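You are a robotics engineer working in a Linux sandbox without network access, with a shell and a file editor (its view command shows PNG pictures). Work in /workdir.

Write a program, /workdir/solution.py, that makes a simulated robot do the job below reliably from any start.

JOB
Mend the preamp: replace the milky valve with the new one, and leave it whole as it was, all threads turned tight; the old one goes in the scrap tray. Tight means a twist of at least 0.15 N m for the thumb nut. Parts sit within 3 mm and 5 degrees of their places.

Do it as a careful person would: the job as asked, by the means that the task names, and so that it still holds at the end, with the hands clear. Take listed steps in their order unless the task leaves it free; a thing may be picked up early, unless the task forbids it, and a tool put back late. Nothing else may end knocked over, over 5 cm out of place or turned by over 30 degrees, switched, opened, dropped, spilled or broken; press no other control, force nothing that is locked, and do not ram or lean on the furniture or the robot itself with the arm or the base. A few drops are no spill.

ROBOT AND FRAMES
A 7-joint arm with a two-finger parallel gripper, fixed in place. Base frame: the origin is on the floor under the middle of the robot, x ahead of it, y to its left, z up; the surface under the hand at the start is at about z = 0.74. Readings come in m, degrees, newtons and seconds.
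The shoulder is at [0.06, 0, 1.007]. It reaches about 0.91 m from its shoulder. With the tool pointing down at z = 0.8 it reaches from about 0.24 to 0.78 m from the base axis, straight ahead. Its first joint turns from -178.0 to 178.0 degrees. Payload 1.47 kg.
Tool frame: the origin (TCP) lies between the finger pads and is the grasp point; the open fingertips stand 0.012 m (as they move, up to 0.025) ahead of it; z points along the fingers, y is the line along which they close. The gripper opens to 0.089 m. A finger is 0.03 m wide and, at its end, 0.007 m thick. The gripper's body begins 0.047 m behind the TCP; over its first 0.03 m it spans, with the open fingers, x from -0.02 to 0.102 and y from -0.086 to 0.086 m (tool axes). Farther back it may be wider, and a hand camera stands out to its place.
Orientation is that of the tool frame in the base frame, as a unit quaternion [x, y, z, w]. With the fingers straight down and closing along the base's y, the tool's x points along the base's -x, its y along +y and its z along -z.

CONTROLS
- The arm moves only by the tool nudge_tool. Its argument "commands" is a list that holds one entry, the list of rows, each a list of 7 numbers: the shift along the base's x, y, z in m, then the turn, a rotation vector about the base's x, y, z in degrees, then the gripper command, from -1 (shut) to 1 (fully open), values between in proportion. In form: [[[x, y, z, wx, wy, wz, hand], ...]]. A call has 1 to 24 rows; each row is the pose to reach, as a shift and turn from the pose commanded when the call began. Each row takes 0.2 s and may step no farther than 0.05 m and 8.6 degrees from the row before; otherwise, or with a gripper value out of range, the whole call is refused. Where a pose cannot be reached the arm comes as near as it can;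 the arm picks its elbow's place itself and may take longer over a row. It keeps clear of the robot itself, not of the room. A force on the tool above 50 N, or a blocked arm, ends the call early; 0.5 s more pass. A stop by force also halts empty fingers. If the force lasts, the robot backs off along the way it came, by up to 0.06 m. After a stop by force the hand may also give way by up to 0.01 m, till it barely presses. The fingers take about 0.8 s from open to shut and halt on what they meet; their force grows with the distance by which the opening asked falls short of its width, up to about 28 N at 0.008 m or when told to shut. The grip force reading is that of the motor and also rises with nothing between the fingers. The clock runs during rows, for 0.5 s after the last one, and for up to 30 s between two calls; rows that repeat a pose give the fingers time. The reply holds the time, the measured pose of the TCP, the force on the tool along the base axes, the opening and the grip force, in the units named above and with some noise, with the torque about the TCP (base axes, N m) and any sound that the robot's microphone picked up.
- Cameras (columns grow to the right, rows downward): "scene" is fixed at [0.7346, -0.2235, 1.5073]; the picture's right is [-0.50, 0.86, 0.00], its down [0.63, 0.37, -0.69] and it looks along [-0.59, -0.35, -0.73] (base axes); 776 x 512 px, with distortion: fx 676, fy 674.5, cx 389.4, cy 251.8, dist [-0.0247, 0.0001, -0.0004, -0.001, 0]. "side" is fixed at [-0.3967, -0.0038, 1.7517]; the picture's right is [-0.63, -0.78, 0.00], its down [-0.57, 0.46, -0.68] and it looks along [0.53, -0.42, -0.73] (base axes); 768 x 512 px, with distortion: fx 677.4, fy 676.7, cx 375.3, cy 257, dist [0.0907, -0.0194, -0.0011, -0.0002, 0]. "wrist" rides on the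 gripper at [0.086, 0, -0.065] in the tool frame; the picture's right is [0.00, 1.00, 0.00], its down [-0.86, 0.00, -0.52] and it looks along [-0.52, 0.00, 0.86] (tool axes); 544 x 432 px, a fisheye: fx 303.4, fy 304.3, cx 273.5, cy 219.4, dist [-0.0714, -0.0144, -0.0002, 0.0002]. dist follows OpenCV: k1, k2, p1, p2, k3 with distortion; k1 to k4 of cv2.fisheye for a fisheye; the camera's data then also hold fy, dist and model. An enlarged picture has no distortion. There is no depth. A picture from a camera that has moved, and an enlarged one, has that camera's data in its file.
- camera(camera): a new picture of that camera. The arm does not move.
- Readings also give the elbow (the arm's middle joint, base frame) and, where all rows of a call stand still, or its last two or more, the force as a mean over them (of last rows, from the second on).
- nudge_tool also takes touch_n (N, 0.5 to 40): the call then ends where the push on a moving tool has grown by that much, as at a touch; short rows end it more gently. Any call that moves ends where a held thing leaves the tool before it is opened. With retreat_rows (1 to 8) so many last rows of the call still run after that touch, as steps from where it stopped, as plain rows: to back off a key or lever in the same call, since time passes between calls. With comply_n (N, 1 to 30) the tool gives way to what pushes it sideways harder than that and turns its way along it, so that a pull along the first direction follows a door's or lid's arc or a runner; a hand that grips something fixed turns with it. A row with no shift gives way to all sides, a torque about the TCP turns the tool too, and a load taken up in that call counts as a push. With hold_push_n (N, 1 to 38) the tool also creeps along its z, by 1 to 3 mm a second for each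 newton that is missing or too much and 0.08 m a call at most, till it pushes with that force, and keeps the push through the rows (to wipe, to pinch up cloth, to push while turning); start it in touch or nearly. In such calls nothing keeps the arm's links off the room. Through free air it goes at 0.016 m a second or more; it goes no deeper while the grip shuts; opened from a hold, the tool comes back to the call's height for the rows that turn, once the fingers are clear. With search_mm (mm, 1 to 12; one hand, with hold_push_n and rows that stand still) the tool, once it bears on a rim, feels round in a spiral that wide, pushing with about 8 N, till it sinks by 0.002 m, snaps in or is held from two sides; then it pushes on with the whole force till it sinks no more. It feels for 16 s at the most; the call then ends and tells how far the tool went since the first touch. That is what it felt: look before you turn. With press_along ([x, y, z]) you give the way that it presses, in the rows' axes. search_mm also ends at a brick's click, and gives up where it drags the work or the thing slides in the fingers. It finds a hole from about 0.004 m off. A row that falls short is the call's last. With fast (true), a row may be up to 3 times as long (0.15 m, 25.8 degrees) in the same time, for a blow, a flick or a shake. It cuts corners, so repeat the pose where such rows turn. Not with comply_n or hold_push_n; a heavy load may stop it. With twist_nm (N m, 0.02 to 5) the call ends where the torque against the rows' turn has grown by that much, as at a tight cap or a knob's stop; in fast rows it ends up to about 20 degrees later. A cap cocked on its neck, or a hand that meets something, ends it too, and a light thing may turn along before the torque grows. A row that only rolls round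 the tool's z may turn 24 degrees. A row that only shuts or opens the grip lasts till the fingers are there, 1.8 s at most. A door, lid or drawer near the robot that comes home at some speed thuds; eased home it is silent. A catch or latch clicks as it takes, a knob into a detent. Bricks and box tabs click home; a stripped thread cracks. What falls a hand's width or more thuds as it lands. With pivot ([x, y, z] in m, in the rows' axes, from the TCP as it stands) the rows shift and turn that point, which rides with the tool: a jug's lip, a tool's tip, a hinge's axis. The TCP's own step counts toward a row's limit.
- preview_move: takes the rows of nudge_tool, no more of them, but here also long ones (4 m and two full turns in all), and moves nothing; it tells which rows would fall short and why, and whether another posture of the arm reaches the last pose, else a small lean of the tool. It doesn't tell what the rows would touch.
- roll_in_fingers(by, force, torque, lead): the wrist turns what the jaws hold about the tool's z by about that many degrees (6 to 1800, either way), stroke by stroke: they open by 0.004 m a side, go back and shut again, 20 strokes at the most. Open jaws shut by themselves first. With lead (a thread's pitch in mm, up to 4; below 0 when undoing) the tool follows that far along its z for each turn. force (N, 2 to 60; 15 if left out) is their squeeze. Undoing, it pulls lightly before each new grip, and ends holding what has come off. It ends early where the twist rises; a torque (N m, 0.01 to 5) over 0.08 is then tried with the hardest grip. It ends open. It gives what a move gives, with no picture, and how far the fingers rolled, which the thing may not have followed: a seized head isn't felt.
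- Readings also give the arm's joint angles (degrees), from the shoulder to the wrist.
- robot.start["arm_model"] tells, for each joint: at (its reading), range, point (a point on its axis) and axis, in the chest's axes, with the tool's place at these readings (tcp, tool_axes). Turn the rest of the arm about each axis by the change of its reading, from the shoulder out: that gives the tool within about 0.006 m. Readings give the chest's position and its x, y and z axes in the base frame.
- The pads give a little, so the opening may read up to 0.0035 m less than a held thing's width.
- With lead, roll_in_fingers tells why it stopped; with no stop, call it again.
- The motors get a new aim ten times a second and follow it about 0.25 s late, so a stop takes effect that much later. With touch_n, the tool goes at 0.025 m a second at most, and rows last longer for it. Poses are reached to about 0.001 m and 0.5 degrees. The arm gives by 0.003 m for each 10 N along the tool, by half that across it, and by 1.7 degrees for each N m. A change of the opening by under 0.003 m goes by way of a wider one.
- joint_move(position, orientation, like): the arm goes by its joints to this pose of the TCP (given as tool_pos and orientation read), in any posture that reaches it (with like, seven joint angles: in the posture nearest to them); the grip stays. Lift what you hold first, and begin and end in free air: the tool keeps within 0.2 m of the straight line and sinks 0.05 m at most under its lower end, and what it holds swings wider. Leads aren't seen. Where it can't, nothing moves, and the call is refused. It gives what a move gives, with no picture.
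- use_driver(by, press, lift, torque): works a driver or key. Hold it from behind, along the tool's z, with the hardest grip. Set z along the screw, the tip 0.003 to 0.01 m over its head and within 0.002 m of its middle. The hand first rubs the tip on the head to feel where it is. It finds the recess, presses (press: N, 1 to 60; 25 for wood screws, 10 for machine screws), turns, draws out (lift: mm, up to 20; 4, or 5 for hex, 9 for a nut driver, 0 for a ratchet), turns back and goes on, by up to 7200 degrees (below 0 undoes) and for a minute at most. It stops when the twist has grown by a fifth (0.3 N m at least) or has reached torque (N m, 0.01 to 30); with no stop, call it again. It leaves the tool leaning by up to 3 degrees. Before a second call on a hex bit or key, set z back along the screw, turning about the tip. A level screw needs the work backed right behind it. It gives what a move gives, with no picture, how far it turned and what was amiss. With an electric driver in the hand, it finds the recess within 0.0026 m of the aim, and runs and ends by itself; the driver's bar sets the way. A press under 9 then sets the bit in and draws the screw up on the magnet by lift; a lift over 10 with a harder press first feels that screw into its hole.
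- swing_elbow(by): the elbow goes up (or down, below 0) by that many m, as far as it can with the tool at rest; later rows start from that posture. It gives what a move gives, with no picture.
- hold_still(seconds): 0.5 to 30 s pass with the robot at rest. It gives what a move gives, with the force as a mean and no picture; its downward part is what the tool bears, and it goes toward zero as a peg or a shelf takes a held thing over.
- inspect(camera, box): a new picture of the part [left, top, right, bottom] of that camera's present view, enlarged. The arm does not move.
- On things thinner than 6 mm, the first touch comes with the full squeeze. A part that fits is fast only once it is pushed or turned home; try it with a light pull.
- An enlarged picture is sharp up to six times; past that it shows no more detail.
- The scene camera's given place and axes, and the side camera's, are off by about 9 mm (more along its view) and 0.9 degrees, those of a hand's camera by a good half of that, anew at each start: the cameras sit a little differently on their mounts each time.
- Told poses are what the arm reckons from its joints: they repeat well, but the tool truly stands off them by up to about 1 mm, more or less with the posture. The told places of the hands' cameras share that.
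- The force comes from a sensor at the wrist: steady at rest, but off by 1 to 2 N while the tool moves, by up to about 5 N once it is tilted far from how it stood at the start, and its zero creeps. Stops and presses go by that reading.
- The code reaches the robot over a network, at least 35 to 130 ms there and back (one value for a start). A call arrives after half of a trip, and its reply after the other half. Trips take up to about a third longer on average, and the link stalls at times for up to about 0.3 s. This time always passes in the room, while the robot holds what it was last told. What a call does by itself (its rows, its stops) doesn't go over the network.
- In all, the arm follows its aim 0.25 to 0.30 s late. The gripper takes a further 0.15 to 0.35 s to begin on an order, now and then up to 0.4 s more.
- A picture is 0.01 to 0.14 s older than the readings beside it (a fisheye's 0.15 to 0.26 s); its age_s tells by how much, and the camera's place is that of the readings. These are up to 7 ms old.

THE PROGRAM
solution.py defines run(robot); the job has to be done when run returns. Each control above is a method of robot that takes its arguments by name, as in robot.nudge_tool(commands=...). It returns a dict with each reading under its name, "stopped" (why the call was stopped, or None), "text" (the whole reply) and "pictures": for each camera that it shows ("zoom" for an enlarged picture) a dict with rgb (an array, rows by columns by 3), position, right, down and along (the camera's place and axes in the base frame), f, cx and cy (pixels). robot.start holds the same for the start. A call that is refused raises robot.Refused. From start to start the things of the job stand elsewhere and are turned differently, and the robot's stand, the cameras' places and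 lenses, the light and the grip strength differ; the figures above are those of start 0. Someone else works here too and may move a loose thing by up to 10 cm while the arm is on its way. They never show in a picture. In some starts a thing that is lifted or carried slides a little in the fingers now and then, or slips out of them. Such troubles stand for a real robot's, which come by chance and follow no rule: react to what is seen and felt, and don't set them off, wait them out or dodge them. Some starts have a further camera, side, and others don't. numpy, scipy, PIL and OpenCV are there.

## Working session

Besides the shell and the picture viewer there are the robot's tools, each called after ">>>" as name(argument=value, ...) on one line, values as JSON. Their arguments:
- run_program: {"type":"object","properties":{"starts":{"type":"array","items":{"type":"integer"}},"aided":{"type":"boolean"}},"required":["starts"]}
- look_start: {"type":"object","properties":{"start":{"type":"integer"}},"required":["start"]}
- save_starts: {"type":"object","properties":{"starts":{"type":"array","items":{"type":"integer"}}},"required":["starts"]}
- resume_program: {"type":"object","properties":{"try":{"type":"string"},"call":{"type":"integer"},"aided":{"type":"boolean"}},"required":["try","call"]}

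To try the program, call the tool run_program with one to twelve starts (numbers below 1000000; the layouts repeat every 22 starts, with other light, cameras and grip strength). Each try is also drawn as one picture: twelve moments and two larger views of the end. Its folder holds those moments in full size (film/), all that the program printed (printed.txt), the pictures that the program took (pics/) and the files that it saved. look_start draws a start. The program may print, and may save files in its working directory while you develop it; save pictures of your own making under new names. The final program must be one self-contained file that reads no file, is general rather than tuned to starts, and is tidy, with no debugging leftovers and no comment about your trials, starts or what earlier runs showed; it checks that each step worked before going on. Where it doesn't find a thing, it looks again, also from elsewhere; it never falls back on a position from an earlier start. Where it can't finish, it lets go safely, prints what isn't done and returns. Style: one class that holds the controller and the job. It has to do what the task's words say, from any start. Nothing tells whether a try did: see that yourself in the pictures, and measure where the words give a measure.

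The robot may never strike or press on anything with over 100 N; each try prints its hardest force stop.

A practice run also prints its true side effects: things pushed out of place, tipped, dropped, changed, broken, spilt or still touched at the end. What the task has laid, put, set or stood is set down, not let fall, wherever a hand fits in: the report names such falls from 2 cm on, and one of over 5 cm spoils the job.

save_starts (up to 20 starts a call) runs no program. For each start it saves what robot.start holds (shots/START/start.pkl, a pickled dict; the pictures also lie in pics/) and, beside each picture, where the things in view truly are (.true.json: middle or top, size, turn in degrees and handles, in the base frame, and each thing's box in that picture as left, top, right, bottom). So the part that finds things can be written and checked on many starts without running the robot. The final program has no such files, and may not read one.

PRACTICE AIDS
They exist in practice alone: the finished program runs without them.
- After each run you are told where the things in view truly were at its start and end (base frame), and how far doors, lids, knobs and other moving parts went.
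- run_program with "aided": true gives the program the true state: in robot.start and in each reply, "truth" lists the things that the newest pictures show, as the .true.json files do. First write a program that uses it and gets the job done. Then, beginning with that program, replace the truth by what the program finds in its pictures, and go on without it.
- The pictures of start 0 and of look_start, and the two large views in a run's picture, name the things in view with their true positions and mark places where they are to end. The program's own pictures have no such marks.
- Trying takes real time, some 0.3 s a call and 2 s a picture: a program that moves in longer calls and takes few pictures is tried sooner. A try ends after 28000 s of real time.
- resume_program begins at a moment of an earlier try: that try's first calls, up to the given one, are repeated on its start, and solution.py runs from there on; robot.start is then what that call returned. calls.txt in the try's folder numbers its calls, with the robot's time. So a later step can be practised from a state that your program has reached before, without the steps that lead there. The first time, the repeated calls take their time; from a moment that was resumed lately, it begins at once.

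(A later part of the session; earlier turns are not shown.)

```bash
cd /workdir && cat src/a2_map.py
```

```text
def cylinder_points(radius, low, high, spacing, centre=(0, 0)):
    """Points on an upright cylinder and its two ends."""
    points = box_points((-radius, -radius, low), (radius, radius, high), spacing)
    points[:, :2] *= (np.abs(points[:, :2]).max(1) / (np.hypot(*points[:, :2].T) + 1e-9))[:, None]
    return points + [*centre, 0]


@functools.lru_cache(maxsize=None)
def part_points(name, spacing):
    """Points on a part, in its own frame."""
    if name in NUTS:
        return np.vstack([cylinder_points(NUT_RADIUS, -HEAD_HEIGHT, 0, spacing),
                          cylinder_points(COLLAR_RADIUS, -NUT_HEIGHT, -HEAD_HEIGHT, spacing)])
    if name == 'guard':
        return box_points((*np.negative(GUARD_HALF), -GUARD_HEIGHT), (*GUARD_HALF, 0), spacing)
    if name == 'tray':
        points = box_points((*np.negative(TRAY_HALF), 0), (*TRAY_HALF, TRAY_HEIGHT), spacing)
        return points[(np.abs(points[:, :2]) > np.subtract(TRAY_HALF, 0.004)).any(1)]
    if name == 'preamp':
        return np.vstack([box_points((-0.094, -0.035, BENCH), (0.094, 0.083, CHASSIS_TOP), spacing),
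                          box_points((0.054, -0.053, BENCH), (0.074, -0.035, BENCH + 0.034), spacing),
                          box_points((-0.074, 0.043, CHASSIS_TOP), (-0.016, 0.075, BENCH + 0.092), spacing),
                          cylinder_points(0.0125, CHASSIS_TOP, BENCH + 0.086, spacing, (0.05, 0.0625)),
                          *[cylinder_points(radius, CHASSIS_TOP, top, spacing, (side * x, 0)) for side in (-1, 1)
                            for radius, top, x in ((0.004, STUD_TOP, STUD_X), (0.018, SOCKET_TOP, SOCKET_X))]])
    return np.vstack([cylinder_points(0.01, 0, BASE_SPAN[0], spacing),
                      cylinder_points(BASE_RADIUS, BASE_SPAN[0], VALVE_LENGTH - 0.008, spacing),
                      cylinder_points(0.009, VALVE_LENGTH - 0.008, VALVE_LENGTH, spacing)])


def moved(pose, points):
    return np.asarray(points) @ pose[1].T + pose[0]


def apart(name, pose, other):
    """How far two poses put any point of a part from each other."""
    points = part_points(name, 0.02)
    return np.linalg.norm(moved(pose, points) - moved(other, points), axis=1).max()


def scan(views, frame):
    """What the views agree on at each cell and level of the map that lies in a frame."""
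    layers = []
    for z in LEVELS:
        points = plane(frame[0], bearing(frame[1][:, 0]), MAP_LOW, MAP_HIGH, CELL, z)
        pixels = [project(view, points) for view in views]
        values = {material: np.stack([sample(view[material], place) for view, place in zip(views, pixels)])
                  for material in ('wood', 'even wood', 'dark', 'white', 'brass', 'red', 'teal')}
        layer = {material: agreed(value, 0.25) for material, value in values.items()}
        layer['views'] = np.isfinite(values['wood']).sum(0)
        layer['solid'] = (values['wood'] > 0.7).sum(0) <= layer['views'] // 6
        layer['dim'] = (values['even wood'] > 0.7).sum(0) <= layer['views'] // 6
        layer['clear'] = (values['wood'] + values['red'] + values['teal'] > 0.7).sum(0) > layer['views'] // 6
        layer['wood'] = agreed(values['wood'], 0.5)
        layers.append(layer)
    return {key: np.array([layer[key] for layer in layers]) for key in layers[0]}


def relief(volume, known):
    """The height of what stands on each cell, leaving out the known cells and what lies before the bench.

    A thing counts as far up as it is unbroken; round a thin dark neck, a wider head counts too.
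    Chrome mirrors the bench and is only dimmer: it counts where it is tall and stands alone.
    """
    def unbroken(filled):
        return np.cumprod(ndimage.binary_dilation(filled, np.ones((1, 3, 3)), mask=np.roll(filled, 1, 0)), 0) > 0

    def top(filled):
        return np.where(filled, LEVELS[:, None, None] + 0.004, BENCH).max(0)

    wanted = ~known & ((np.cumsum(~volume['solid'][0], 0) > 0) | volume['solid'][0].all(0))
    solid = volume['solid'] & wanted
    standing = unbroken(solid)
    feet = ndimage.label(standing[1])[0]
    areas = np.bincount(feet.ravel())[feet] * CELL ** 2
    dark = solid & (volume['dark'] > 0.6) & (volume['views'] >= 2)
    necks = dark[6:9].all(0) & (areas < 0.006) & (feet > 0)
    heads = dark & ndimage.binary_dilation(necks, ndimage.iterate_structure(np.ones((3, 3)), 11))
    heights, chrome = top(standing | heads), top(unbroken(volume['dim'] & wanted))
    alone = (ndimage.maximum_filter(heights, 9) < BENCH + 0.04) & ~ndimage.maximum_filter(known, 5)
    return np.where(ndimage.binary_opening(alone & (chrome > BENCH + 0.04), np.ones((3, 3))), chrome, heights)


def template(name, lying=False):
    """How a part shows in a scan: groups of (material, points inside it), and points just outside."""
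    def ring(radius, *heights):
        return np.array([turn('z', angle) @ [radius, 0, z] for z in heights for angle in range(0, 360, 60)])

    if name in NUTS:
        return [('brass', ring(0.007, -0.004, -0.01))], np.vstack([ring(0.022, -0.008), ring(0.005, 0.024)])
    if name in ('guard', 'tray'):
        material, half, z = ('dark', GUARD_HALF, -0.004) if name == 'guard' else ('red', TRAY_HALF, 0.014)
        inner, outer = (rectangle(z * UP, np.add(half, gap), DARK, (6, 4))[:, :3] for gap in (-0.007, 0.009))
        return [(material, inner)], outer
    glass = 'dark' if name == 'new valve' else 'white'
    groups = [(glass, ring(0.003, 0.056 if glass == 'dark' else 0.066)), (glass, ring(0.005, 0.074))]
    if lying or glass == 'dark':
        groups.insert(0, ('dark', ring(0.007, 0.022)))
    return groups, np.vstack([ring(0.026, 0.022, 0.05, 0.074), ring(0.004, -0.012, 0.102)])


def resting_rotations(name, step):
    """The ways in which a part can rest on a level surface, at yaws so far apart."""
    yaws = [turn('z', yaw) for yaw in range(0, 360, step)]
    if name in ('guard', 'tray'):
        return yaws[:len(yaws) // 2]
    fallen = [yaw @ turn('y', angle) for angle in ((TIPPED, 90) if name in NUTS else (LYING,)) for yaw in yaws]
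    return [np.eye(3)] + fallen + [turn('y', 180)] * (name in NUTS)


def candidates(volume, name, support, count):
    """The best matches of a part that rests at some height: (score, pose in the map's frame)."""
    def mean(material, points):
        points = points[points[:, 2] > support]
        levels = np.abs(points[:, 2:] - LEVELS).argmin(1)
        shifts = -np.round(points[:, 1::-1] / CELL).astype(int)
        return np.mean([np.roll(volume[material][level], shift, (0, 1)) for level, shift in zip(levels, shifts)], 0)

    def match(pose):
        groups, outside = template(name, lean(pose[1]) > 10)
        inside = np.prod([mean(material, moved(pose, points)) for material, points in groups], 0) ** (1 / len(groups))
        outside = moved(pose, outside)
        return inside * (1 - mean(groups[-1][0], outside)) ** 2 * (0.4 + 0.6 * mean('clear', outside))

    rotations = [np.eye(3)] if name in NUTS else resting_rotations(name, 10)
    propped = [turn('z', yaw) @ turn('y', angle) for yaw in range(0, 360, 15) for angle in PROPPED if 'valve' in name]
    poses = [resting_pose(name, rotation, support * UP) for rotation in rotations + propped]
    scores = np.array([match(pose) for pose in poses])
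    scores[len(rotations):] *= 0.75
    found = []
    for row, column in peaks(scores.max(0), count, 0.02 / CELL):
        position, rotation = poses[scores[:, row, column].argmax()]
        position = position + [*(MAP_LOW + CELL * np.array([column, row])), 0]
        found.append((scores[:, row, column].max(), (position, rotation)))
    return found


def cells(frame, points):
    """The rows and columns of the map in a frame at which base-frame points lie."""
    local = np.clip(moved(invert(frame), points)[..., :2], MAP_LOW, MAP_HIGH)
    index = np.round((local - MAP_LOW) / CELL).astype(int)
    return index[..., 1], index[..., 0]


def match_preamp(views, centre, reach):
    """The best match of the preamp near a point, by its teal chassis, dark middle and brass nuts."""
    cell = 0.006

    def layer(material, z):
        return agreed(seen(views, material, plane(centre, 0, [-reach] * 2, [reach] * 2, cell, z)), 0.5)

    teal, dark, brass = layer('teal', CHASSIS_TOP), layer('dark', GUARD_TOP), layer('brass', GUARD_TOP + NUT_HEIGHT)
    best = 0.0, None
    for yaw in range(0, 360, 6):
        nuts = [average(brass, patch(cell, yaw, (0.016, 0.016), (side * STUD_X, 0), 0.016)) for side in (-1, 1)]
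        score = ((np.minimum(*nuts) + 0.02) * (average(teal, patch(cell, yaw, (0.095, 0.06), (0, 0.024))) + 0.02)
                 * (average(dark, patch(cell, yaw, (0.05, 0.022))) + 0.02))
        row, column = peaks(score, 1, 1)[0]
        if score[row, column] > best[0]:
            position = np.array([*(centre[:2] + cell * np.array([column, row]) - reach), 0])
            best = score[row, column], (position, turn('z', yaw))
    return best


def brass_middle(view, point):
    """The pixel in the middle of the brass that shows near a point; None unless all of that is in sight."""
    for reach in (0.03, 0.022, 0.022):
        points = plane(point, 0, [-reach] * 2, [reach] * 2, 0.002, point[2])
        brass = seen([view], 'brass', points)[0] * (np.linalg.norm(points - point, axis=2) < reach)
        if np.nansum(brass) < 40:
            return None
        point = np.nansum(points * brass[..., None], (0, 1)) / np.nansum(brass)
    return project(view, point) if np.isnan(brass).mean() < 0.15 else None


def fit_nuts(views, preamp):
    """The preamp's pose and the change of the camera's mount that put both nuts where the views show them."""
    def unpack(state):
        return compose(preamp, (0.01 * state[:3] * [1, 1, 0], turn('z', 3 * state[2]))), 0.012 * state[3:]

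    def misses(state):
        pose, mount = unpack(state)
        return np.concatenate([state] + [(project(view, moved(pose, head), mount) - pixel) / 2
                                         for view, head, pixel in sightings if pixel is not None])

    heads = [[side * STUD_X, 0, GUARD_TOP + NUT_HEIGHT - HEAD_HEIGHT / 2] for side in (-1, 1)]
    sightings = [(view, head, brass_middle(view, moved(preamp, head))) for view in views for head in heads]
    return unpack(optimize.least_squares(misses, np.zeros(9), loss='soft_l1').x)


def part_outline(name, eye, details):
    """A part's outline in its own frame; without details, only edges that have no close neighbours."""
    if 'nut' in name:
        return nut_outline(eye, details, -DARK if name == 'glaring nut' else BRASS)
    if name == 'guard':
        return guard_outline(details)
    if name == 'tray':
        return tray_outline(eye)
    if name == 'socket':
        return socket_outline(eye, details)
    return valve_outline(eye, {'new valve': DARK, 'old valve': MILKY, 'held valve': None}[name])


def fit_part(views, name, pose, frame, spread, reaches):
    """Fits a part that may have shifted along and turned about the axes of a frame: its pose and quality."""
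    inner, fits = compose(invert(frame), pose), []
    for shape in [name] + ['glaring nut'] * (name in NUTS):
        fitted = frame
        for details, stage in ((False, reaches[:-2]), (True, reaches[-2:])):
            fitted, quality, _ = fit_outline(
                views, lambda eye: placed(part_outline(shape, moved(invert(inner), eye), details), *inner),
                fitted, spread, stage)
        fits.append((compose(fitted, inner), quality))
        if quality > 0.8:
            break
    return max(fits, key=lambda fit: fit[1])


def round_valve(view, image, pose, radius, span, angles):
    """An image's values round a valve, at some angles from its x: the median over a span of heights."""
    points = [[turn('z', angle) @ [radius, 0, z] for angle in angles] for z in np.linspace(*span, 8)]
    return np.median(sample(image, project(view, moved(pose, points))), 0)


def with_stripe(views, pose):
    """A valve's pose turned so that its x points to the white stripe; None if that isn't in sight."""
    angles, ridges = np.arange(360), []
    for view in views:
        light = round_valve(view, view['light'], pose, STRIPE_RADIUS, STRIPE_SPAN, angles)
        ridge = (np.mean([np.roll(light, step) for step in range(-5, 6)], 0)
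                 - np.maximum(np.roll(light, 14), np.roll(light, -14)))
        facing = bearing(moved(invert(pose), view['position']))
        ridges.append(np.nan_to_num(ridge) * (np.abs(wrap(angles - facing)) < 66))
    ridge = np.max(ridges, 0)
    return turned(pose, ridge.argmax()) if ridge.max() > 0.25 else None


def stripe_angle(view, pose):
    """The angle from a valve's x to its stripe, seen aslant, by the stripe's nearer edge; None if not seen."""
    facing = bearing(moved(invert(pose), view['position']))
    angles = facing - np.sign(facing) * np.arange(20, 80, 0.25)
    light = np.nan_to_num(round_valve(view, view['balanced'].mean(2), pose, 0.0167, STRIPE_SPAN, angles))
    floor, peak = np.median(light[:40]), light[:200].max()
    if peak < 1.5 * floor + 5:
        return None
    return angles[np.argmax(light > (floor + peak) / 2)] - np.sign(facing) * 6.8


def stripe_error(view, seat):
    """The angle from the socket's red mark to the stripe of the valve in it, seen head-on; None if not seen."""
    angles, offsets = np.arange(-40, 40.1, 0.5), []
    for weights, radius, span in ((DARK, STRIPE_RADIUS, STRIPE_SPAN), ((1, -1, 0), 0.0183, (0.003, 0.011))):
        profile = round_valve(view, view['balanced'] @ np.float32(weights), seat, radius, span, angles)
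        profile = np.nan_to_num(profile - np.nanmedian(profile))
        if profile.max() < 8:
            return None
        offsets.append(radius * np.average(angles, weights=np.clip(profile / profile.max() - 0.4, 0, 0.3)))
    return (offsets[0] - offsets[1]) / STRIPE_RADIUS


def lying_grasp(pose, along, half, pitch, side=0):
    """A grasp over a lying part, so far along it; the hand leans toward its top unless half is 180."""
    rotation = Rotation.from_rotvec(side * pose[1][:, 2], degrees=True).as_matrix()
    rotation = rotation @ tool_down(bearing(pose[1][:, 2]) + half, pitch)
    corner = rotation @ [-0.015 * np.sign(pitch), 0, FINGERTIP]
    return moved(pose, along * UP) - 0.012 * UP - corner, rotation


def nut_grasps(pose):
    """Grasps across a nut's head, near the middle of the pads or their corners; of a lying nut, also by its ends."""
    head, axis = moved(pose, -HEAD_HEIGHT / 2 * UP), bearing(pose[1][:, 2])
    headings = (axis, axis + 180) if 10 < lean(pose[1]) < 170 else range(0, 360, 10)
    ways = [(0, head, heading) for heading in headings]
    if 60 < lean(pose[1]) < 120:
        ways += [(3, middle_of(NUTS[0], pose), axis + side) for side in (-90, 90)]
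    depth = NUT_GRIP + HEAD_HEIGHT / 2
    for (cost, middle, heading), pitch in itertools.product(ways, (0, -20, 20, TIPPED, 50, 60)):
        rotation = tool_down(heading, pitch)
        for x, z in itertools.product((0, -0.007, 0.007, -0.012), (depth, depth + 0.0025, depth + 0.0047)):
            yield cost + abs(x) / 0.01 + (z - depth) / 0.005, (middle - rotation @ [x, 0, z], rotation)


def grasps(name, pose):
    """The tool poses in which a resting part can be gripped, each after a cost for a poorer hold."""
    if name in NUTS:
        return list(nut_grasps(pose))
    if name == 'guard':
        return [(abs(x) / 0.03 + z / 0.01, compose(pose, (np.array([x, 0, z]), tool_down(half))))
                for x in (0, -0.02, 0.02, -0.04, 0.04) for z in (0.004, 0.012) for half in (0, 180)]
    if lean(pose[1]) < 10:
        return [(0, (moved(pose, VALVE_GRIP * UP), tool_down(bearing(pose[1][:, 0]) + heading, pitch)))
                for heading in range(0, 360, 4) for pitch in (0, -10, 10, -20, 20, -30, 30)]
    return [(abs(along - 0.05) / 0.04 + abs(side) / 30, lying_grasp(pose, along, half, pitch, side))
            for along in (0.052, 0.044, 0.06, 0.036, 0.068, 0.028, 0.02) for half in (0, 180)
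            for pitch in range(-20, 61, 10) for side in (0, -15, 15)]


def least_lean(name, in_hand):
    """The least lean at which a held part can be set down so that it settles, with the hand off the bench."""
    leans, spare = ((0, 10, 20, 90, 100, 110, 180), -0.002) if name in NUTS else ((0, LYING), 0.01)
    rotation, hand = FINGERS_DOWN @ in_hand[1], moved(invert(in_hand), hand_points(width_of(name) + 0.02))
    for angle in leans:
        upward = leaning(rotation, angle)[2]
        height = (hand @ upward).min() - (part_points(name, 0.004) @ upward).min()
        if name == 'guard' or abs(lean(rotation) - angle) < 61 and height > spare:
            return angle
    return leans[-1]


def suits_righting(name, grasp, pose):
    """The merit of a grasp of a fallen part: the nearer to upright it can then be set down, the better."""
    in_hand = compose(invert(grasp), pose)
    angle = lean(pose[1]) > 10 and least_lean(name, in_hand)
    if angle > lean(pose[1]) - 10:
        return 0
    return (lean(pose[1]) - angle) / 20 - abs(lean(FINGERS_DOWN @ in_hand[1]) - angle) ** 2 / 3000


def on_tray_floor(tray, rotation):
    """A valve of that rotation in the tray's frame, placed so that it lies in the middle once it has swung flat."""
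    depth = (part_points('old valve', 0.004) @ rotation.T)[:, 2].min()
    return compose(tray, ((TRAY_FLOOR - depth) * UP - unit(rotation[:, 2] * [1, 1, 0]) * VALVE_LENGTH / 2, rotation))


def middle_of(name, pose=(0 * UP, np.eye(3))):
    """The middle of a part that is in some pose."""
    heights = part_points(name, 0.02)[:, 2]
    return moved(pose, (heights.min() + heights.max()) / 2 * UP)


def resting_pose(name, rotation, point):
    """The pose in which a part of that rotation rests with its middle over a point of a level surface."""
    lowest = (part_points(name, 0.004) @ rotation[2]).min()
    return point - [*(rotation @ middle_of(name))[:2], lowest], rotation


def width_of(name, in_hand=np.eye(3)):
    """A part's width between the fingers, at some rotation in the hand."""
    if name in NUTS:
        return NUT_HEIGHT if abs(in_hand[1, 2]) > 0.7 else 2 * NUT_RADIUS
    return 2 * (GUARD_HALF[1] if name == 'guard' else VALVE_RADIUS)
```

```bash
cd /workdir && sed -n 1,470p src/b_class.py
```

```text
class Mender:
    """Holds the robot, what is known of the bench, and the steps of the job."""

    def __init__(self, robot):
        self.robot = robot
        self.readings = robot.start
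        self.opening = robot.start['opening']
        self.chance = np.random.default_rng(0)
        self.lens = robot.start['pictures']['wrist']
        self.lens_in_tool = compose(invert(self.pose), told_pose(self.lens))
        self.mount = np.zeros(3), np.eye(3)     # the hand camera's true pose in its told one
        self.bench_colour = None
        self.preamp = None
        self.chart = None                       # the map's frame, heights and bare bench
        self.clutter = None                     # the first map's frame and heights
        self.fields = {}
        self.seats = {'guard': (GUARD_TOP * UP, np.eye(3))}
        for side, nut, valve in zip((-1, 1), NUTS, ('good valve', 'old valve')):
            self.seats[nut] = np.array([side * STUD_X, 0, GUARD_TOP + NUT_HEIGHT]), np.eye(3)
            self.seats[valve] = np.array([side * SOCKET_X, 0, CHASSIS_TOP]), turn('z', -90)
        self.felt = {}                          # how far each stud is felt to be from where it is seen
        self.fitted = set(self.seats)
        self.loose = {'tray': None, 'new valve': None}
        self.traces = {}                        # where each loose part was last known for sure to be
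        self.done = set()                       # the parts that were checked in their last place
        self.mistakes = []                      # places where a part seemed to be but was not
        self.held = None
        self.in_hand = None
        self.sounds = []

    # Moving

    @property
    def pose(self):
        return np.array(self.readings['tool_pos']), Rotation.from_quat(self.readings['orientation']).as_matrix()

    @property
    def roll(self):
        return self.readings['joint angles'][6]

    @property
    def push(self):
        """The upward force on the tool."""
        return self.readings.get('mean force', self.readings['ft_force'])[2]

    def nudge(self, rows, **feel):
        """Runs rows of (shift, turn), notices a part that is lost, and tells whether something stopped them."""
        hand = np.clip(2 * self.opening / FULL_OPENING - 1, -1, 1)
        commands = [[[float(value) for value in (*shift, *spin, hand)] for shift, spin in rows]]
        self.readings = self.robot.nudge_tool(commands=commands, **feel)
        self.sounds += [self.readings['heard']] if 'heard' in self.readings else []
        if self.held and self.readings['opening'] < width_of(self.held, self.in_hand[1]) - 0.008:
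            name = self.release()
            raise RuntimeError(f'the {name} slipped out of the fingers')
        return bool(self.readings['stopped'])

    def shift(self, rise, count=1, rest=0, **feel):
        """Goes straight up or down from the pose that was last commanded."""
        rows = [(rise * UP * min(1, step / count), 0 * UP) for step in range(1, count + rest + 1)]
        return self.nudge(rows, **feel)

    def follow(self, poses, **feel):
        poses = poses + poses[-1:]
        for first in range(0, len(poses), 20):
            position, rotation = self.pose
            rows = [(point - position, Rotation.from_matrix(turned @ rotation.T).as_rotvec(degrees=True))
                    for point, turned in poses[first:first + 20]]
            if self.nudge(rows, **feel):
                require(feel, 'the arm met something')
                return True
        require(feel or np.linalg.norm(self.pose[0] - poses[-1][0]) < 0.01, 'the arm fell short')
        return False

    def move(self, goal, pace=0.04, **feel):
        """Goes to a pose in a straight line, so far a row."""
        return self.follow(straight_way(self.pose, goal, pace), **feel)

    def arc_to(self, goal):
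        """Poses on the floor along an arc about the shoulder, turning the way that the last joint allows."""
        ends = []
        for (position, rotation), roll in ((self.pose, self.roll), (goal, roll_for(goal))):
            azimuth = bearing(position - SHOULDER)
            local = turn('z', -azimuth) @ rotation @ FINGERS_DOWN
            level = leaning(local, 0)
            heading = 180 - roll + wrap(bearing(level[:, 0]) - 180 + roll)
            tilt = Rotation.from_matrix(local @ level.T).as_rotvec(degrees=True)
            ends.append(np.array([azimuth, np.hypot(*(position - SHOULDER)[:2]), heading, *tilt]))
        change, most = ends[1] - ends[0], np.abs(ends).max(0)
        length = np.hypot(np.radians(change[0]) * most[1], change[1])
        turning = abs(change[0] + change[2]) + np.linalg.norm(change[3:]) + abs(change[0]) * np.linalg.norm(most[3:]) / 57
        return [(SHOULDER * [1, 1, 0] + radius * turn('z', azimuth)[:, 0],
                 turn('z', azimuth) @ Rotation.from_rotvec(tilt, degrees=True).as_matrix() @ tool_down(heading))
                for azimuth, radius, heading, *tilt in np.linspace(*ends, int(max(length / 0.04, turning / 7.5)) + 2)]

    def travel(self, goal):
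        """Goes up as far as the way needs, across, and down to a pose. What it carries stays low where it can."""
        if abs(self.readings['joint angles'][2]) > 55 and not self.held:
            self.rise()
        way = self.arc_to(goal)
        points = hand_points(max(self.opening, self.readings['opening']))
        if self.held:
            points = np.vstack([points, moved(self.in_hand, part_points(self.held, 0.012))])
        floor = BENCH + (0.02 if np.linalg.norm(way[-1][0] - way[0][0]) < 0.04 else 0.035 if self.held else 0.1)
        levels = [self.clear_level(pose, points, floor) for pose in way]
        levels[0], levels[-1] = max(levels[0], self.pose[0][2]), max(levels[-1], goal[0][2])
        levels = ndimage.maximum_filter1d(levels, 3 if self.held else 2 * len(way))
        path = [within_reach(raised(pose, level)) for pose, level in zip(way, levels)]
        if levels[0] > self.pose[0][2] + 0.002:
            self.move(path[0])
        self.follow([pose for start, end in zip(path, path[1:]) for pose in straight_way(start, end, 0.043)])
        if np.linalg.norm(self.pose[0] - goal[0]) > 0.002:
            self.move(goal)

    def twist(self, angle, shift=0 * UP, **feel):
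        """Rolls the hand about the vertical, with a slight shift on the way."""
        count = int(abs(angle) / 23.5) + 1
        return self.nudge([(share * shift, share * angle * UP) for share in np.arange(1, count + 1) / count], **feel)

    def draw_up(self, steps, limit):
        """Pulls what is gripped up by some steps; where that takes more than a force, goes back and says so."""
        for count, step in enumerate(steps, 1):
            self.shift(step, 2, rest=2)
            if self.push < -limit:
                self.shift(-sum(steps[:count]), 2)
                return False
        return True

    def set_fingers(self, opening):
        self.opening = opening
        self.shift(0)

    def rise(self):
        """Goes up clear of everything and takes the arm's plain posture, elbow up."""
        position, rotation = self.pose
        self.attempt(self.move, (np.array([*position[:2], max(position[2], CRUISE)]), rotation))
        require(self.pose[0][2] > STUD_TOP + 0.06, 'the arm does not get clear of the bench')
        position, rotation = self.handy(np.array([*self.pose[0][:2], CRUISE]), heading_of(rotation))
        like = [bearing(position - SHOULDER), 0, 0, 100, 0, 90, roll_for((position, rotation))]
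        self.readings = self.robot.joint_move(position=position.tolist(), like=[float(angle) for angle in like],
                                              orientation=Rotation.from_matrix(rotation).as_quat().tolist())

    @staticmethod
    def handy(position, heading, pitch=0.0):
        """A pose near the one asked for that the arm reaches with ease."""
        outward = (position - SHOULDER) * [1, 1, 0]
        position = position + unit(outward) * max(0.0, 0.3 - np.linalg.norm(outward))
        roll = np.clip(wrap(180 + bearing(outward) - heading), -150, 150)
        return within_reach((position, tool_down(180 + bearing(outward) - roll, pitch)))

    # Seeing

    def look(self, point=None, size=0.0, at_hand=False):
        """A view from the hand; if asked, enlarged round a point. A held part screens it unless it is looked at."""
        palm = box_points((-0.02, -0.04, -0.048), (0.045, 0.04, -0.046), 0.02)
        screens = [moved(self.pose, box) for box in (palm, *finger_sections(self.readings['opening']))]
        if self.held and not at_hand:
            screens.append(moved(compose(self.pose, self.in_hand), 1.05 * part_points(self.held, 0.012)))
        if point is None:
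            picture = self.robot.camera(camera='wrist')['pictures']['wrist']
        else:
            lens = dict(self.lens)
            lens['position'], lens['axes'] = compose(compose(self.pose, self.lens_in_tool), self.mount)
            half = min(lens['f'] * size / np.linalg.norm(point - lens['position']), 200)
            middle = np.clip(project(lens, point), half, np.array(lens['rgb'].shape[1::-1]) - half)
            box = [int(value) for value in (*(middle - half), *(middle + half))]
            picture = self.robot.inspect(camera='wrist', box=box)['pictures']['zoom']
        return make_view(picture, self.mount, self.bench_colour, screens)

    def face(self, point, heading, height=0.135):
        """Brings the hand camera to look at a point along a heading, from as near as there is room."""
        for lift in np.arange(height, 0.4, 0.02):
            pose = self.handy(point + lift * UP + (0.047 - 0.6 * lift) * turn('z', heading)[:, 0], heading)
            if self.room([pose], hand_points(self.opening))[0] >= 0.02:
                break
        self.travel(pose)

    def find_preamp(self):
        """Finds the preamp roughly: in the first pictures, or else by looking round."""
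        views = [make_view(picture, self.mount, None) for picture in self.robot.start['pictures'].values()]
        score, pose = max((match_preamp([view], self.pose[0], 0.6) for view in views), key=lambda match: match[0])
        here = bearing(self.pose[0] - SHOULDER)
        for azimuth in sorted(range(-160, 161, 40), key=lambda angle: abs(angle - here)):
            if score > 0.13:
                break
            self.travel(self.handy(SHOULDER * [1, 1, 0] + turn('z', azimuth) @ [0.45, 0, CRUISE], azimuth + 30))
            score, pose = match_preamp([self.look()], self.pose[0], 0.6)
        require(score > 0.13, 'the preamp is not in sight')
        self.preamp = pose

    def preamp_outline(self, eye, details):
        """The preamp as it now is, in its own frame."""
        return np.vstack([chassis_outline(eye)] + [
            placed(part_outline(name, eye - self.seats[name][0], details), *self.seats[name])
            for name in ('guard', *NUTS) if name in self.fitted])

    def fit_preamp(self, views, reaches, calibrate=False):
        """The preamp's pose in some views and the quality of the fit; may correct the camera's mount too."""
        pose = self.preamp
        for details, stage in ((False, reaches[:-3]), (True, reaches[-3:])):
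            pose, quality, change = fit_outline(views, lambda eye: self.preamp_outline(eye, details), pose,
                                                (0.01, 0.01, 0, 0, 0, 3), stage, calibrate)
            if calibrate:
                self.correct_mount(change, views)
        return pose, quality

    def correct_mount(self, change, views):
        self.mount = compose(self.mount, (change[:3], Rotation.from_rotvec(change[3:]).as_matrix()))
        for view in views:
            view['position'], view['axes'] = compose(view['told'], self.mount)

    def confirm_preamp(self, view):
        pose, quality = max((self.fit_preamp([view], (reach, 0.7 * reach, 0.002, 0.002, 0.0015))
                             for reach in (0.003, 0.006)), key=lambda fit: fit[1])
        require(quality > 0.3 and apart('guard', pose, self.preamp) < 0.0035, 'the preamp is not where it was')

    def survey(self):
        """Looks the bench over, finds the preamp and the loose parts, and maps the rest."""
        views, first = [], self.chart is None
        for x, y, heading, pitch in SURVEY:
            heading += bearing(self.preamp[1][:, 0])
            eye = moved(self.preamp, [x, y, 1.1]) + self.chance.uniform(-0.02, 0.02, 3) * [1, 1, 0]
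            self.travel(self.handy(eye + 0.086 * turn('z', heading)[:, 0], heading, pitch))
            views.append(self.look())
        self.bench_colour = np.median([view['bench'] for view in views], 0)
        pose, quality = self.fit_preamp(views, (0.004, 0.003, 0.002, 0.0015))
        if first or quality < 0.4 or apart('guard', pose, self.preamp) > 0.0023:
            self.study_preamp(views, first)
        self.make_chart(views)

    def study_preamp(self, views, calibrate):
        """Finds the preamp's exact pose, and the camera's mount with it, from afar and then from close by."""
        self.preamp = match_preamp(views, self.preamp[0], 0.3)[1]
        self.felt = dict.fromkeys(NUTS, 0 * UP)
        reaches = 0.016, 0.01, 0.006, 0.004, 0.003, 0.002, 0.0015
        if calibrate:
            self.preamp, change = fit_nuts(views, self.preamp)
            self.correct_mount(change, views)
        self.preamp, quality = self.fit_preamp(views, reaches[2 * calibrate:], calibrate)
        require(quality > 0.4, 'the preamp cannot be made out')
        close = []
        for x, heading in ((STUD_X, 180), (STUD_X, 270), (-STUD_X, 270), (-STUD_X, 0)):
            self.travel(self.handy(moved(self.preamp, [x, 0, STUD_TOP + 0.07]), bearing(self.preamp[1][:, 0]) + heading))
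            close.append(self.look())
        self.preamp, quality = self.fit_preamp(views + 2 * close, (0.003, 0.002, 0.0015, 0.001), calibrate)
        require(quality > 0.4, 'the preamp cannot be made out')

    def make_chart(self, views):
        volume = scan(views, self.preamp)
        clutter = np.full(volume['solid'].shape[1:], BENCH)
        if self.clutter:
            grid = plane(self.preamp[0], bearing(self.preamp[1][:, 0]), MAP_LOW, MAP_HIGH, CELL, BENCH)
            clutter = self.clutter[1][cells(self.clutter[0], grid)]
        for name in NUTS:
            if name in self.fitted - self.done and not self.is_seated(name, views):
                self.note_loose(name, self.seat(name))
        for name in list(self.loose):
            last = self.traces.get(name)
            by_seat = last and name in self.seats and np.linalg.norm((last[0] - self.seat(name)[0])[:2]) < 0.02
            if by_seat and self.is_seated(name, views):
                self.note_fitted(name)
            else:
                self.loose[name] = self.pick_out(volume, name, self.with_parts(self.preamp, clutter, name))
        known = ndimage.binary_fill_holes(self.with_parts(self.preamp, 0 * clutter) > 0)
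        known = ndimage.binary_erosion(ndimage.binary_dilation(known, iterations=6), iterations=3)
        heights = relief(volume, known & (clutter < BENCH + 0.05))
        self.chart = self.preamp, heights, (heights == BENCH) & (volume['wood'][0] > 0.6) & ~known
        self.clutter = self.clutter or self.chart[:2]
        self.fields = {}

    def is_seated(self, name, views):
        """Whether a part shows in its seat."""
        return all(agreed(seen(views, material, moved(self.seat(name), points)[None]), 0.4).mean() > 0.5
                   for material, points in template(name)[0][-2:])

    def surface_at(self, x, y):
        """The height of what a small part would rest on, at a place in the preamp's frame."""
        if 'guard' in self.fitted and abs(x) < GUARD_HALF[0] and abs(y) < GUARD_HALF[1]:
            return GUARD_TOP
        return CHASSIS_TOP if abs(x) < 0.095 and abs(y - 0.024) < 0.06 else BENCH

    def pick_out(self, volume, name, others):
        """The likeliest pose of a loose part in a scan, given the heights of other things; None if there is none."""
        last, found = self.traces.get(name), []
        supports = (BENCH, CHASSIS_TOP, GUARD_TOP)[:3 if name in NUTS else 1 + ('valve' in name and last is not None)]
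        core = middle_of(name) + 0.5 * (part_points(name, 0.01) - middle_of(name))
        for support in supports:
            for score, local in candidates(volume, name, support, 16):
                if score > 0.25 and self.surface_at(*middle_of(name, local)[:2]) == support:
                    pose = compose(self.preamp, local)
                    points, middle = moved(pose, core), middle_of(name, pose)
                    taken = np.mean(others[cells(self.preamp, points)] > points[:, 2])
                    doubt = sum(other == name and np.linalg.norm(middle - place) < 0.015 for other, place in self.mistakes)
                    away = middle - middle_of(name, last) if last else middle_of(name, local) / 2
                    found.append((score * (1 - taken) ** 2 * 0.6 ** doubt - np.linalg.norm(away[:2]), pose))
        if not found:
            return None
        pose = max(found, key=lambda entry: entry[0])[1]
        if name == 'guard' and last is not None and pose[1][:, 0] @ last[1][:, 0] < 0:
            return turned(pose, 180)
        return pose

    def locate(self, name, views, reach=0.012):
        """Finds the exact pose of a loose part near where it is thought to rest, though it may rest otherwise."""
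        def fit(guess, tumbled=False):
            lying = 10 < lean(guess[1]) < 170
            spread = (0.004, 10, 10, 10) if tumbled else (0.0005, 0, 0, 10 * (lying or name in ('guard', 'tray')))
            return fit_part(views, name, guess, (middle_of(name, guess), np.eye(3)), (reach / 2, reach / 2, *spread),
                            (reach, reach / 2, 0.003, 0.002, 0.0012))

        pose, others = self.loose[name], []
        middle = middle_of(name, pose)
        found, quality = fit(pose)
        if name in NUTS and quality < 0.8:
            under = np.array([*middle[:2], moved(pose, part_points(name, 0.004))[:, 2].min()])
            others = [fit(resting_pose(name, rotation, under)) for rotation in resting_rotations(name, 30)]
        if 'valve' in name and quality < 0.85:
            others = [fit(pose, True)] * (len(views) > 1)
            if abs(lean(pose[1]) - 90) < 10:
                others.append(fit(resting_pose(name, turn('z', 180) @ pose[1], middle - BASE_RADIUS * UP)))
        found, quality = max([(found, quality), *[other for other in others if other[1] > quality + 0.1]],
                             key=lambda entry: entry[1])
        if quality < (0.4 if 'valve' in name else 0.6):
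            self.mistakes.append((name, middle))
            raise RuntimeError(f'the {name} is not where it was thought to be')
        self.note_loose(name, found)
        return found

    def check_hand(self):
        """Measures how the held part sits in the fingers; returns the view."""
        name, pose = self.held, compose(self.pose, self.in_hand)
        if name == 'guard':
            view, spread = self.look(at_hand=True), (0.005, 0.0003, 0.003, 0.3, 4, 0.5)
        elif name in NUTS:
            view, spread = self.look(pose[0], 0.025, True), (0.002, 0.0002, 0.0007, 0, 1, 0)
        else:
            view, spread = self.look(moved(pose, 0.025 * UP), 0.04, True), (0.002, 0.001, 0.002, 0.3, 3, 0)
        reaches = (0.012,) * (name == 'guard') + (0.006, 0.003, 0.0015, 0.0008)
        found, quality = fit_part([view], 'held valve' if 'valve' in name else name, pose, self.pose, spread, reaches)
        if quality > 0.35:
            self.in_hand = compose(invert(self.pose), found)
        return view

    # Planning

    def seat(self, name):
        return compose(self.preamp, self.seats[name])

    def note_fitted(self, name):
        del self.loose[name]
        self.fitted.add(name)

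    def note_loose(self, name, pose):
        self.fitted.discard(name)
        self.loose[name] = self.traces[name] = pose

    def parts(self):
        """The poses of all parts that are known and not in the hand."""
        parts = {'preamp': self.preamp, **{name: self.seat(name) for name in sorted(self.fitted)}, **self.loose}
        return {name: pose for name, pose in parts.items() if pose is not None}

    def with_parts(self, frame, heights, without=None):
        """A map of heights in a frame, with the known parts added to it."""
        heights = heights.copy()
        for name, pose in self.parts().items():
            if name != without:
                points = moved(pose, part_points(name, 0.0025))
                np.maximum.at(heights, cells(frame, points), points[:, 2])
        return heights

    def obstacles(self, without=None):
        """The distances to the nearest thing on the bench, and over the bench to the end of its bare part."""
        frame, heights, bare = self.chart
        key = tuple((name, *np.round(moved(pose, 0.03 * np.eye(3)).ravel() / CELL))
                    for name, pose in self.parts().items() if name != without)
        if key not in self.fields:
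            heights = self.with_parts(frame, heights, without)
            free = (BENCH + CELL * np.arange(1, 90))[:, None, None] > heights + CELL / 2
            bare = np.pad(bare & (heights == BENCH), 1)
            self.fields = {key: (ndimage.distance_transform_edt(free) * CELL,
                                 ndimage.distance_transform_edt(bare)[1:-1, 1:-1] * CELL)}
        return self.fields[key]

    def room(self, poses, points, without=None):
        """For each pose, how far the points that ride with it stay from the things on the bench."""
        if self.chart is None:
            return np.ones(len(poses))
        field = self.obstacles(without)[0]
        cloud = np.array([moved(pose, points) for pose in poses])
        levels = np.clip(np.round((cloud[..., 2] - BENCH) / CELL).astype(int) - 1, 0, len(field) - 1)
        return field[(levels, *cells(self.chart[0], cloud))].min(1)

    def clear_level(self, pose, points, floor):
        """How far a pose must be raised for the points that ride with it to be above a floor and have room."""
        level = floor - moved(pose, points)[:, 2].min()
        while level < CRUISE and self.room([within_reach(raised(pose, level))], points)[0] < 0.02:
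            level += 0.01
        return level

    def room_for_hand(self, poses, name, without=None):
        """The room round the hand at each pose, with its fingers off a part; -1 where it cannot get down there."""
        points = hand_points(width_of(name) + 0.02)
        positions, rotations = map(np.array, zip(*poses))
        feasible = (reachable(positions, rotations) & reachable(positions + HOVER * UP, rotations)
                    & (positions[:, 2] + (rotations[:, 2] @ points.T).min(1) > BENCH + 0.001))
        return np.where(feasible, self.room(poses, points, without or name), -1)

    def can_grip(self, name):
        return self.room_for_hand([grasp for _, grasp in grasps(name, self.loose[name])], name).max() >= 0.004

    def choose_grasp(self, name, pose, merit=None):
        """The grasp with the best hold, room and further merit, out of those that have room enough."""
        costs, options = zip(*grasps(name, pose))
        scores = [(merit(grasp, pose) if merit else 0) - cost - tilt_of(grasp) / 60 + min(space, 0.025) / 0.025
                  - abs(roll_for(grasp) - self.roll) / 1500 + self.chance.uniform(0, 0.02) if space >= 0.004 else -99
                  for cost, grasp, space in zip(costs, options, self.room_for_hand(options, name))]
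        require(max(scores) > -99, f'there is no room to grip the {name}')
        return options[int(np.argmax(scores))]

    def free_place(self, rotation):
        """A pose for the held part, in any yaw, on bare bench: near by, but well away from other things."""
        name, frame, spare = self.held, self.chart[0], self.obstacles()[1]
        points = plane(frame[0], bearing(frame[1][:, 0]), (-0.3, -0.24), (0.3, 0.16), 0.02, BENCH).reshape(-1, 3)
        points = points[spare[cells(frame, points)] > 0.025]
        require(len(points), 'there is no bare place on the bench')
        hand = moved(self.tool_for(resting_pose(name, rotation, 0 * UP)), hand_points(width_of(name) + 0.02))
        lift = max(0, 0.002 - hand[:, 2].min()) * UP
        options = [(position + point, turned) for position, turned in
                   [resting_pose(name, turn('z', yaw) @ rotation, lift) for yaw in range(0, 360, 15)] for point in points]
        shape, wanted = part_points(name, 0.02), 0.1 if 'valve' in name else 0.05
        cloud = np.array([moved(pose, shape) for pose in options])
        space, middle = spare[cells(frame, cloud)].min(1), cloud.mean(1)
        tools = [self.tool_for(pose) for pose in options]
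        stacked = tuple(map(np.array, zip(*tools)))
        rolls = roll_for(stacked)
        scores = (2 * np.minimum(space, wanted) / wanted - 99 * ((space < 0.012) | ~reachable(*stacked))
                  - np.linalg.norm((middle - self.pose[0])[:, :2], axis=1) + self.chance.uniform(0, 0.03, len(options))
                  - 3 * ramp(np.abs(np.linalg.norm((middle - SHOULDER)[:, :2], axis=1) - 0.46), 0.1, 0.25)
                  - np.abs(rolls - self.roll) / 1000 - ramp(np.abs(rolls), 130, 200))
        if self.loose.get('new valve'):
            scores -= ramp(np.linalg.norm(cloud - self.loose['new valve'][0], axis=2).min(1), 0.16, 0.05)
        best = np.argsort(-scores)[:1200]
        room = self.room_for_hand([tools[index] for index in best], name)
        if name != 'old valve' and 45 < lean(rotation) < 135:
            again = [raised(lying_grasp(options[index], middle_of(name)[2], 0, 55), 0.003) for index in best]
            room = np.minimum(room, self.room_for_hand(again, name))
        scores = scores[best] + np.minimum(room, 0.04) / 0.04 - 99 * (room < 0.004)
        require(scores.max() > -50, f'there is no room to put the {name} down')
        return options[best[scores.argmax()]]

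    def tool_for(self, pose):
        """The tool pose that puts the held part in a pose."""
        return compose(pose, invert(self.in_hand))

    def swing(self, poses):
        """The tool poses, all turned alike, in which the held valve pivots through some poses over the tray's floor."""
        position, rotation = self.tool_for(poses[0])
        pivot = moved(invert(self.in_hand), PAD * UP)
        least = BENCH + TRAY_FLOOR + 0.003 - (hand_points(2 * VALVE_RADIUS) @ rotation[2]).min()
        way = [position + moved(pose, pivot) - moved(poses[0], pivot) for pose in poses]
        return [(np.array([x, y, max(z, least)]), rotation) for x, y, z in way]

    def choose_way_into(self, tray):
        """The poses of the held valve from leaning on the tray's floor to lying along it, with room for the hand."""
        standing = leaning(FINGERS_DOWN @ self.in_hand[1], 0)
        options = [[on_tray_floor(tray, turn('z', yaw) @ turn('y', side * angle) @ standing)
                    for angle in np.linspace(first, LYING, 12)]
                   for yaw in (90, 270) for side in (-1, 1) for first in (15, 25, 35, 50, LYING)]
        scores = []
```

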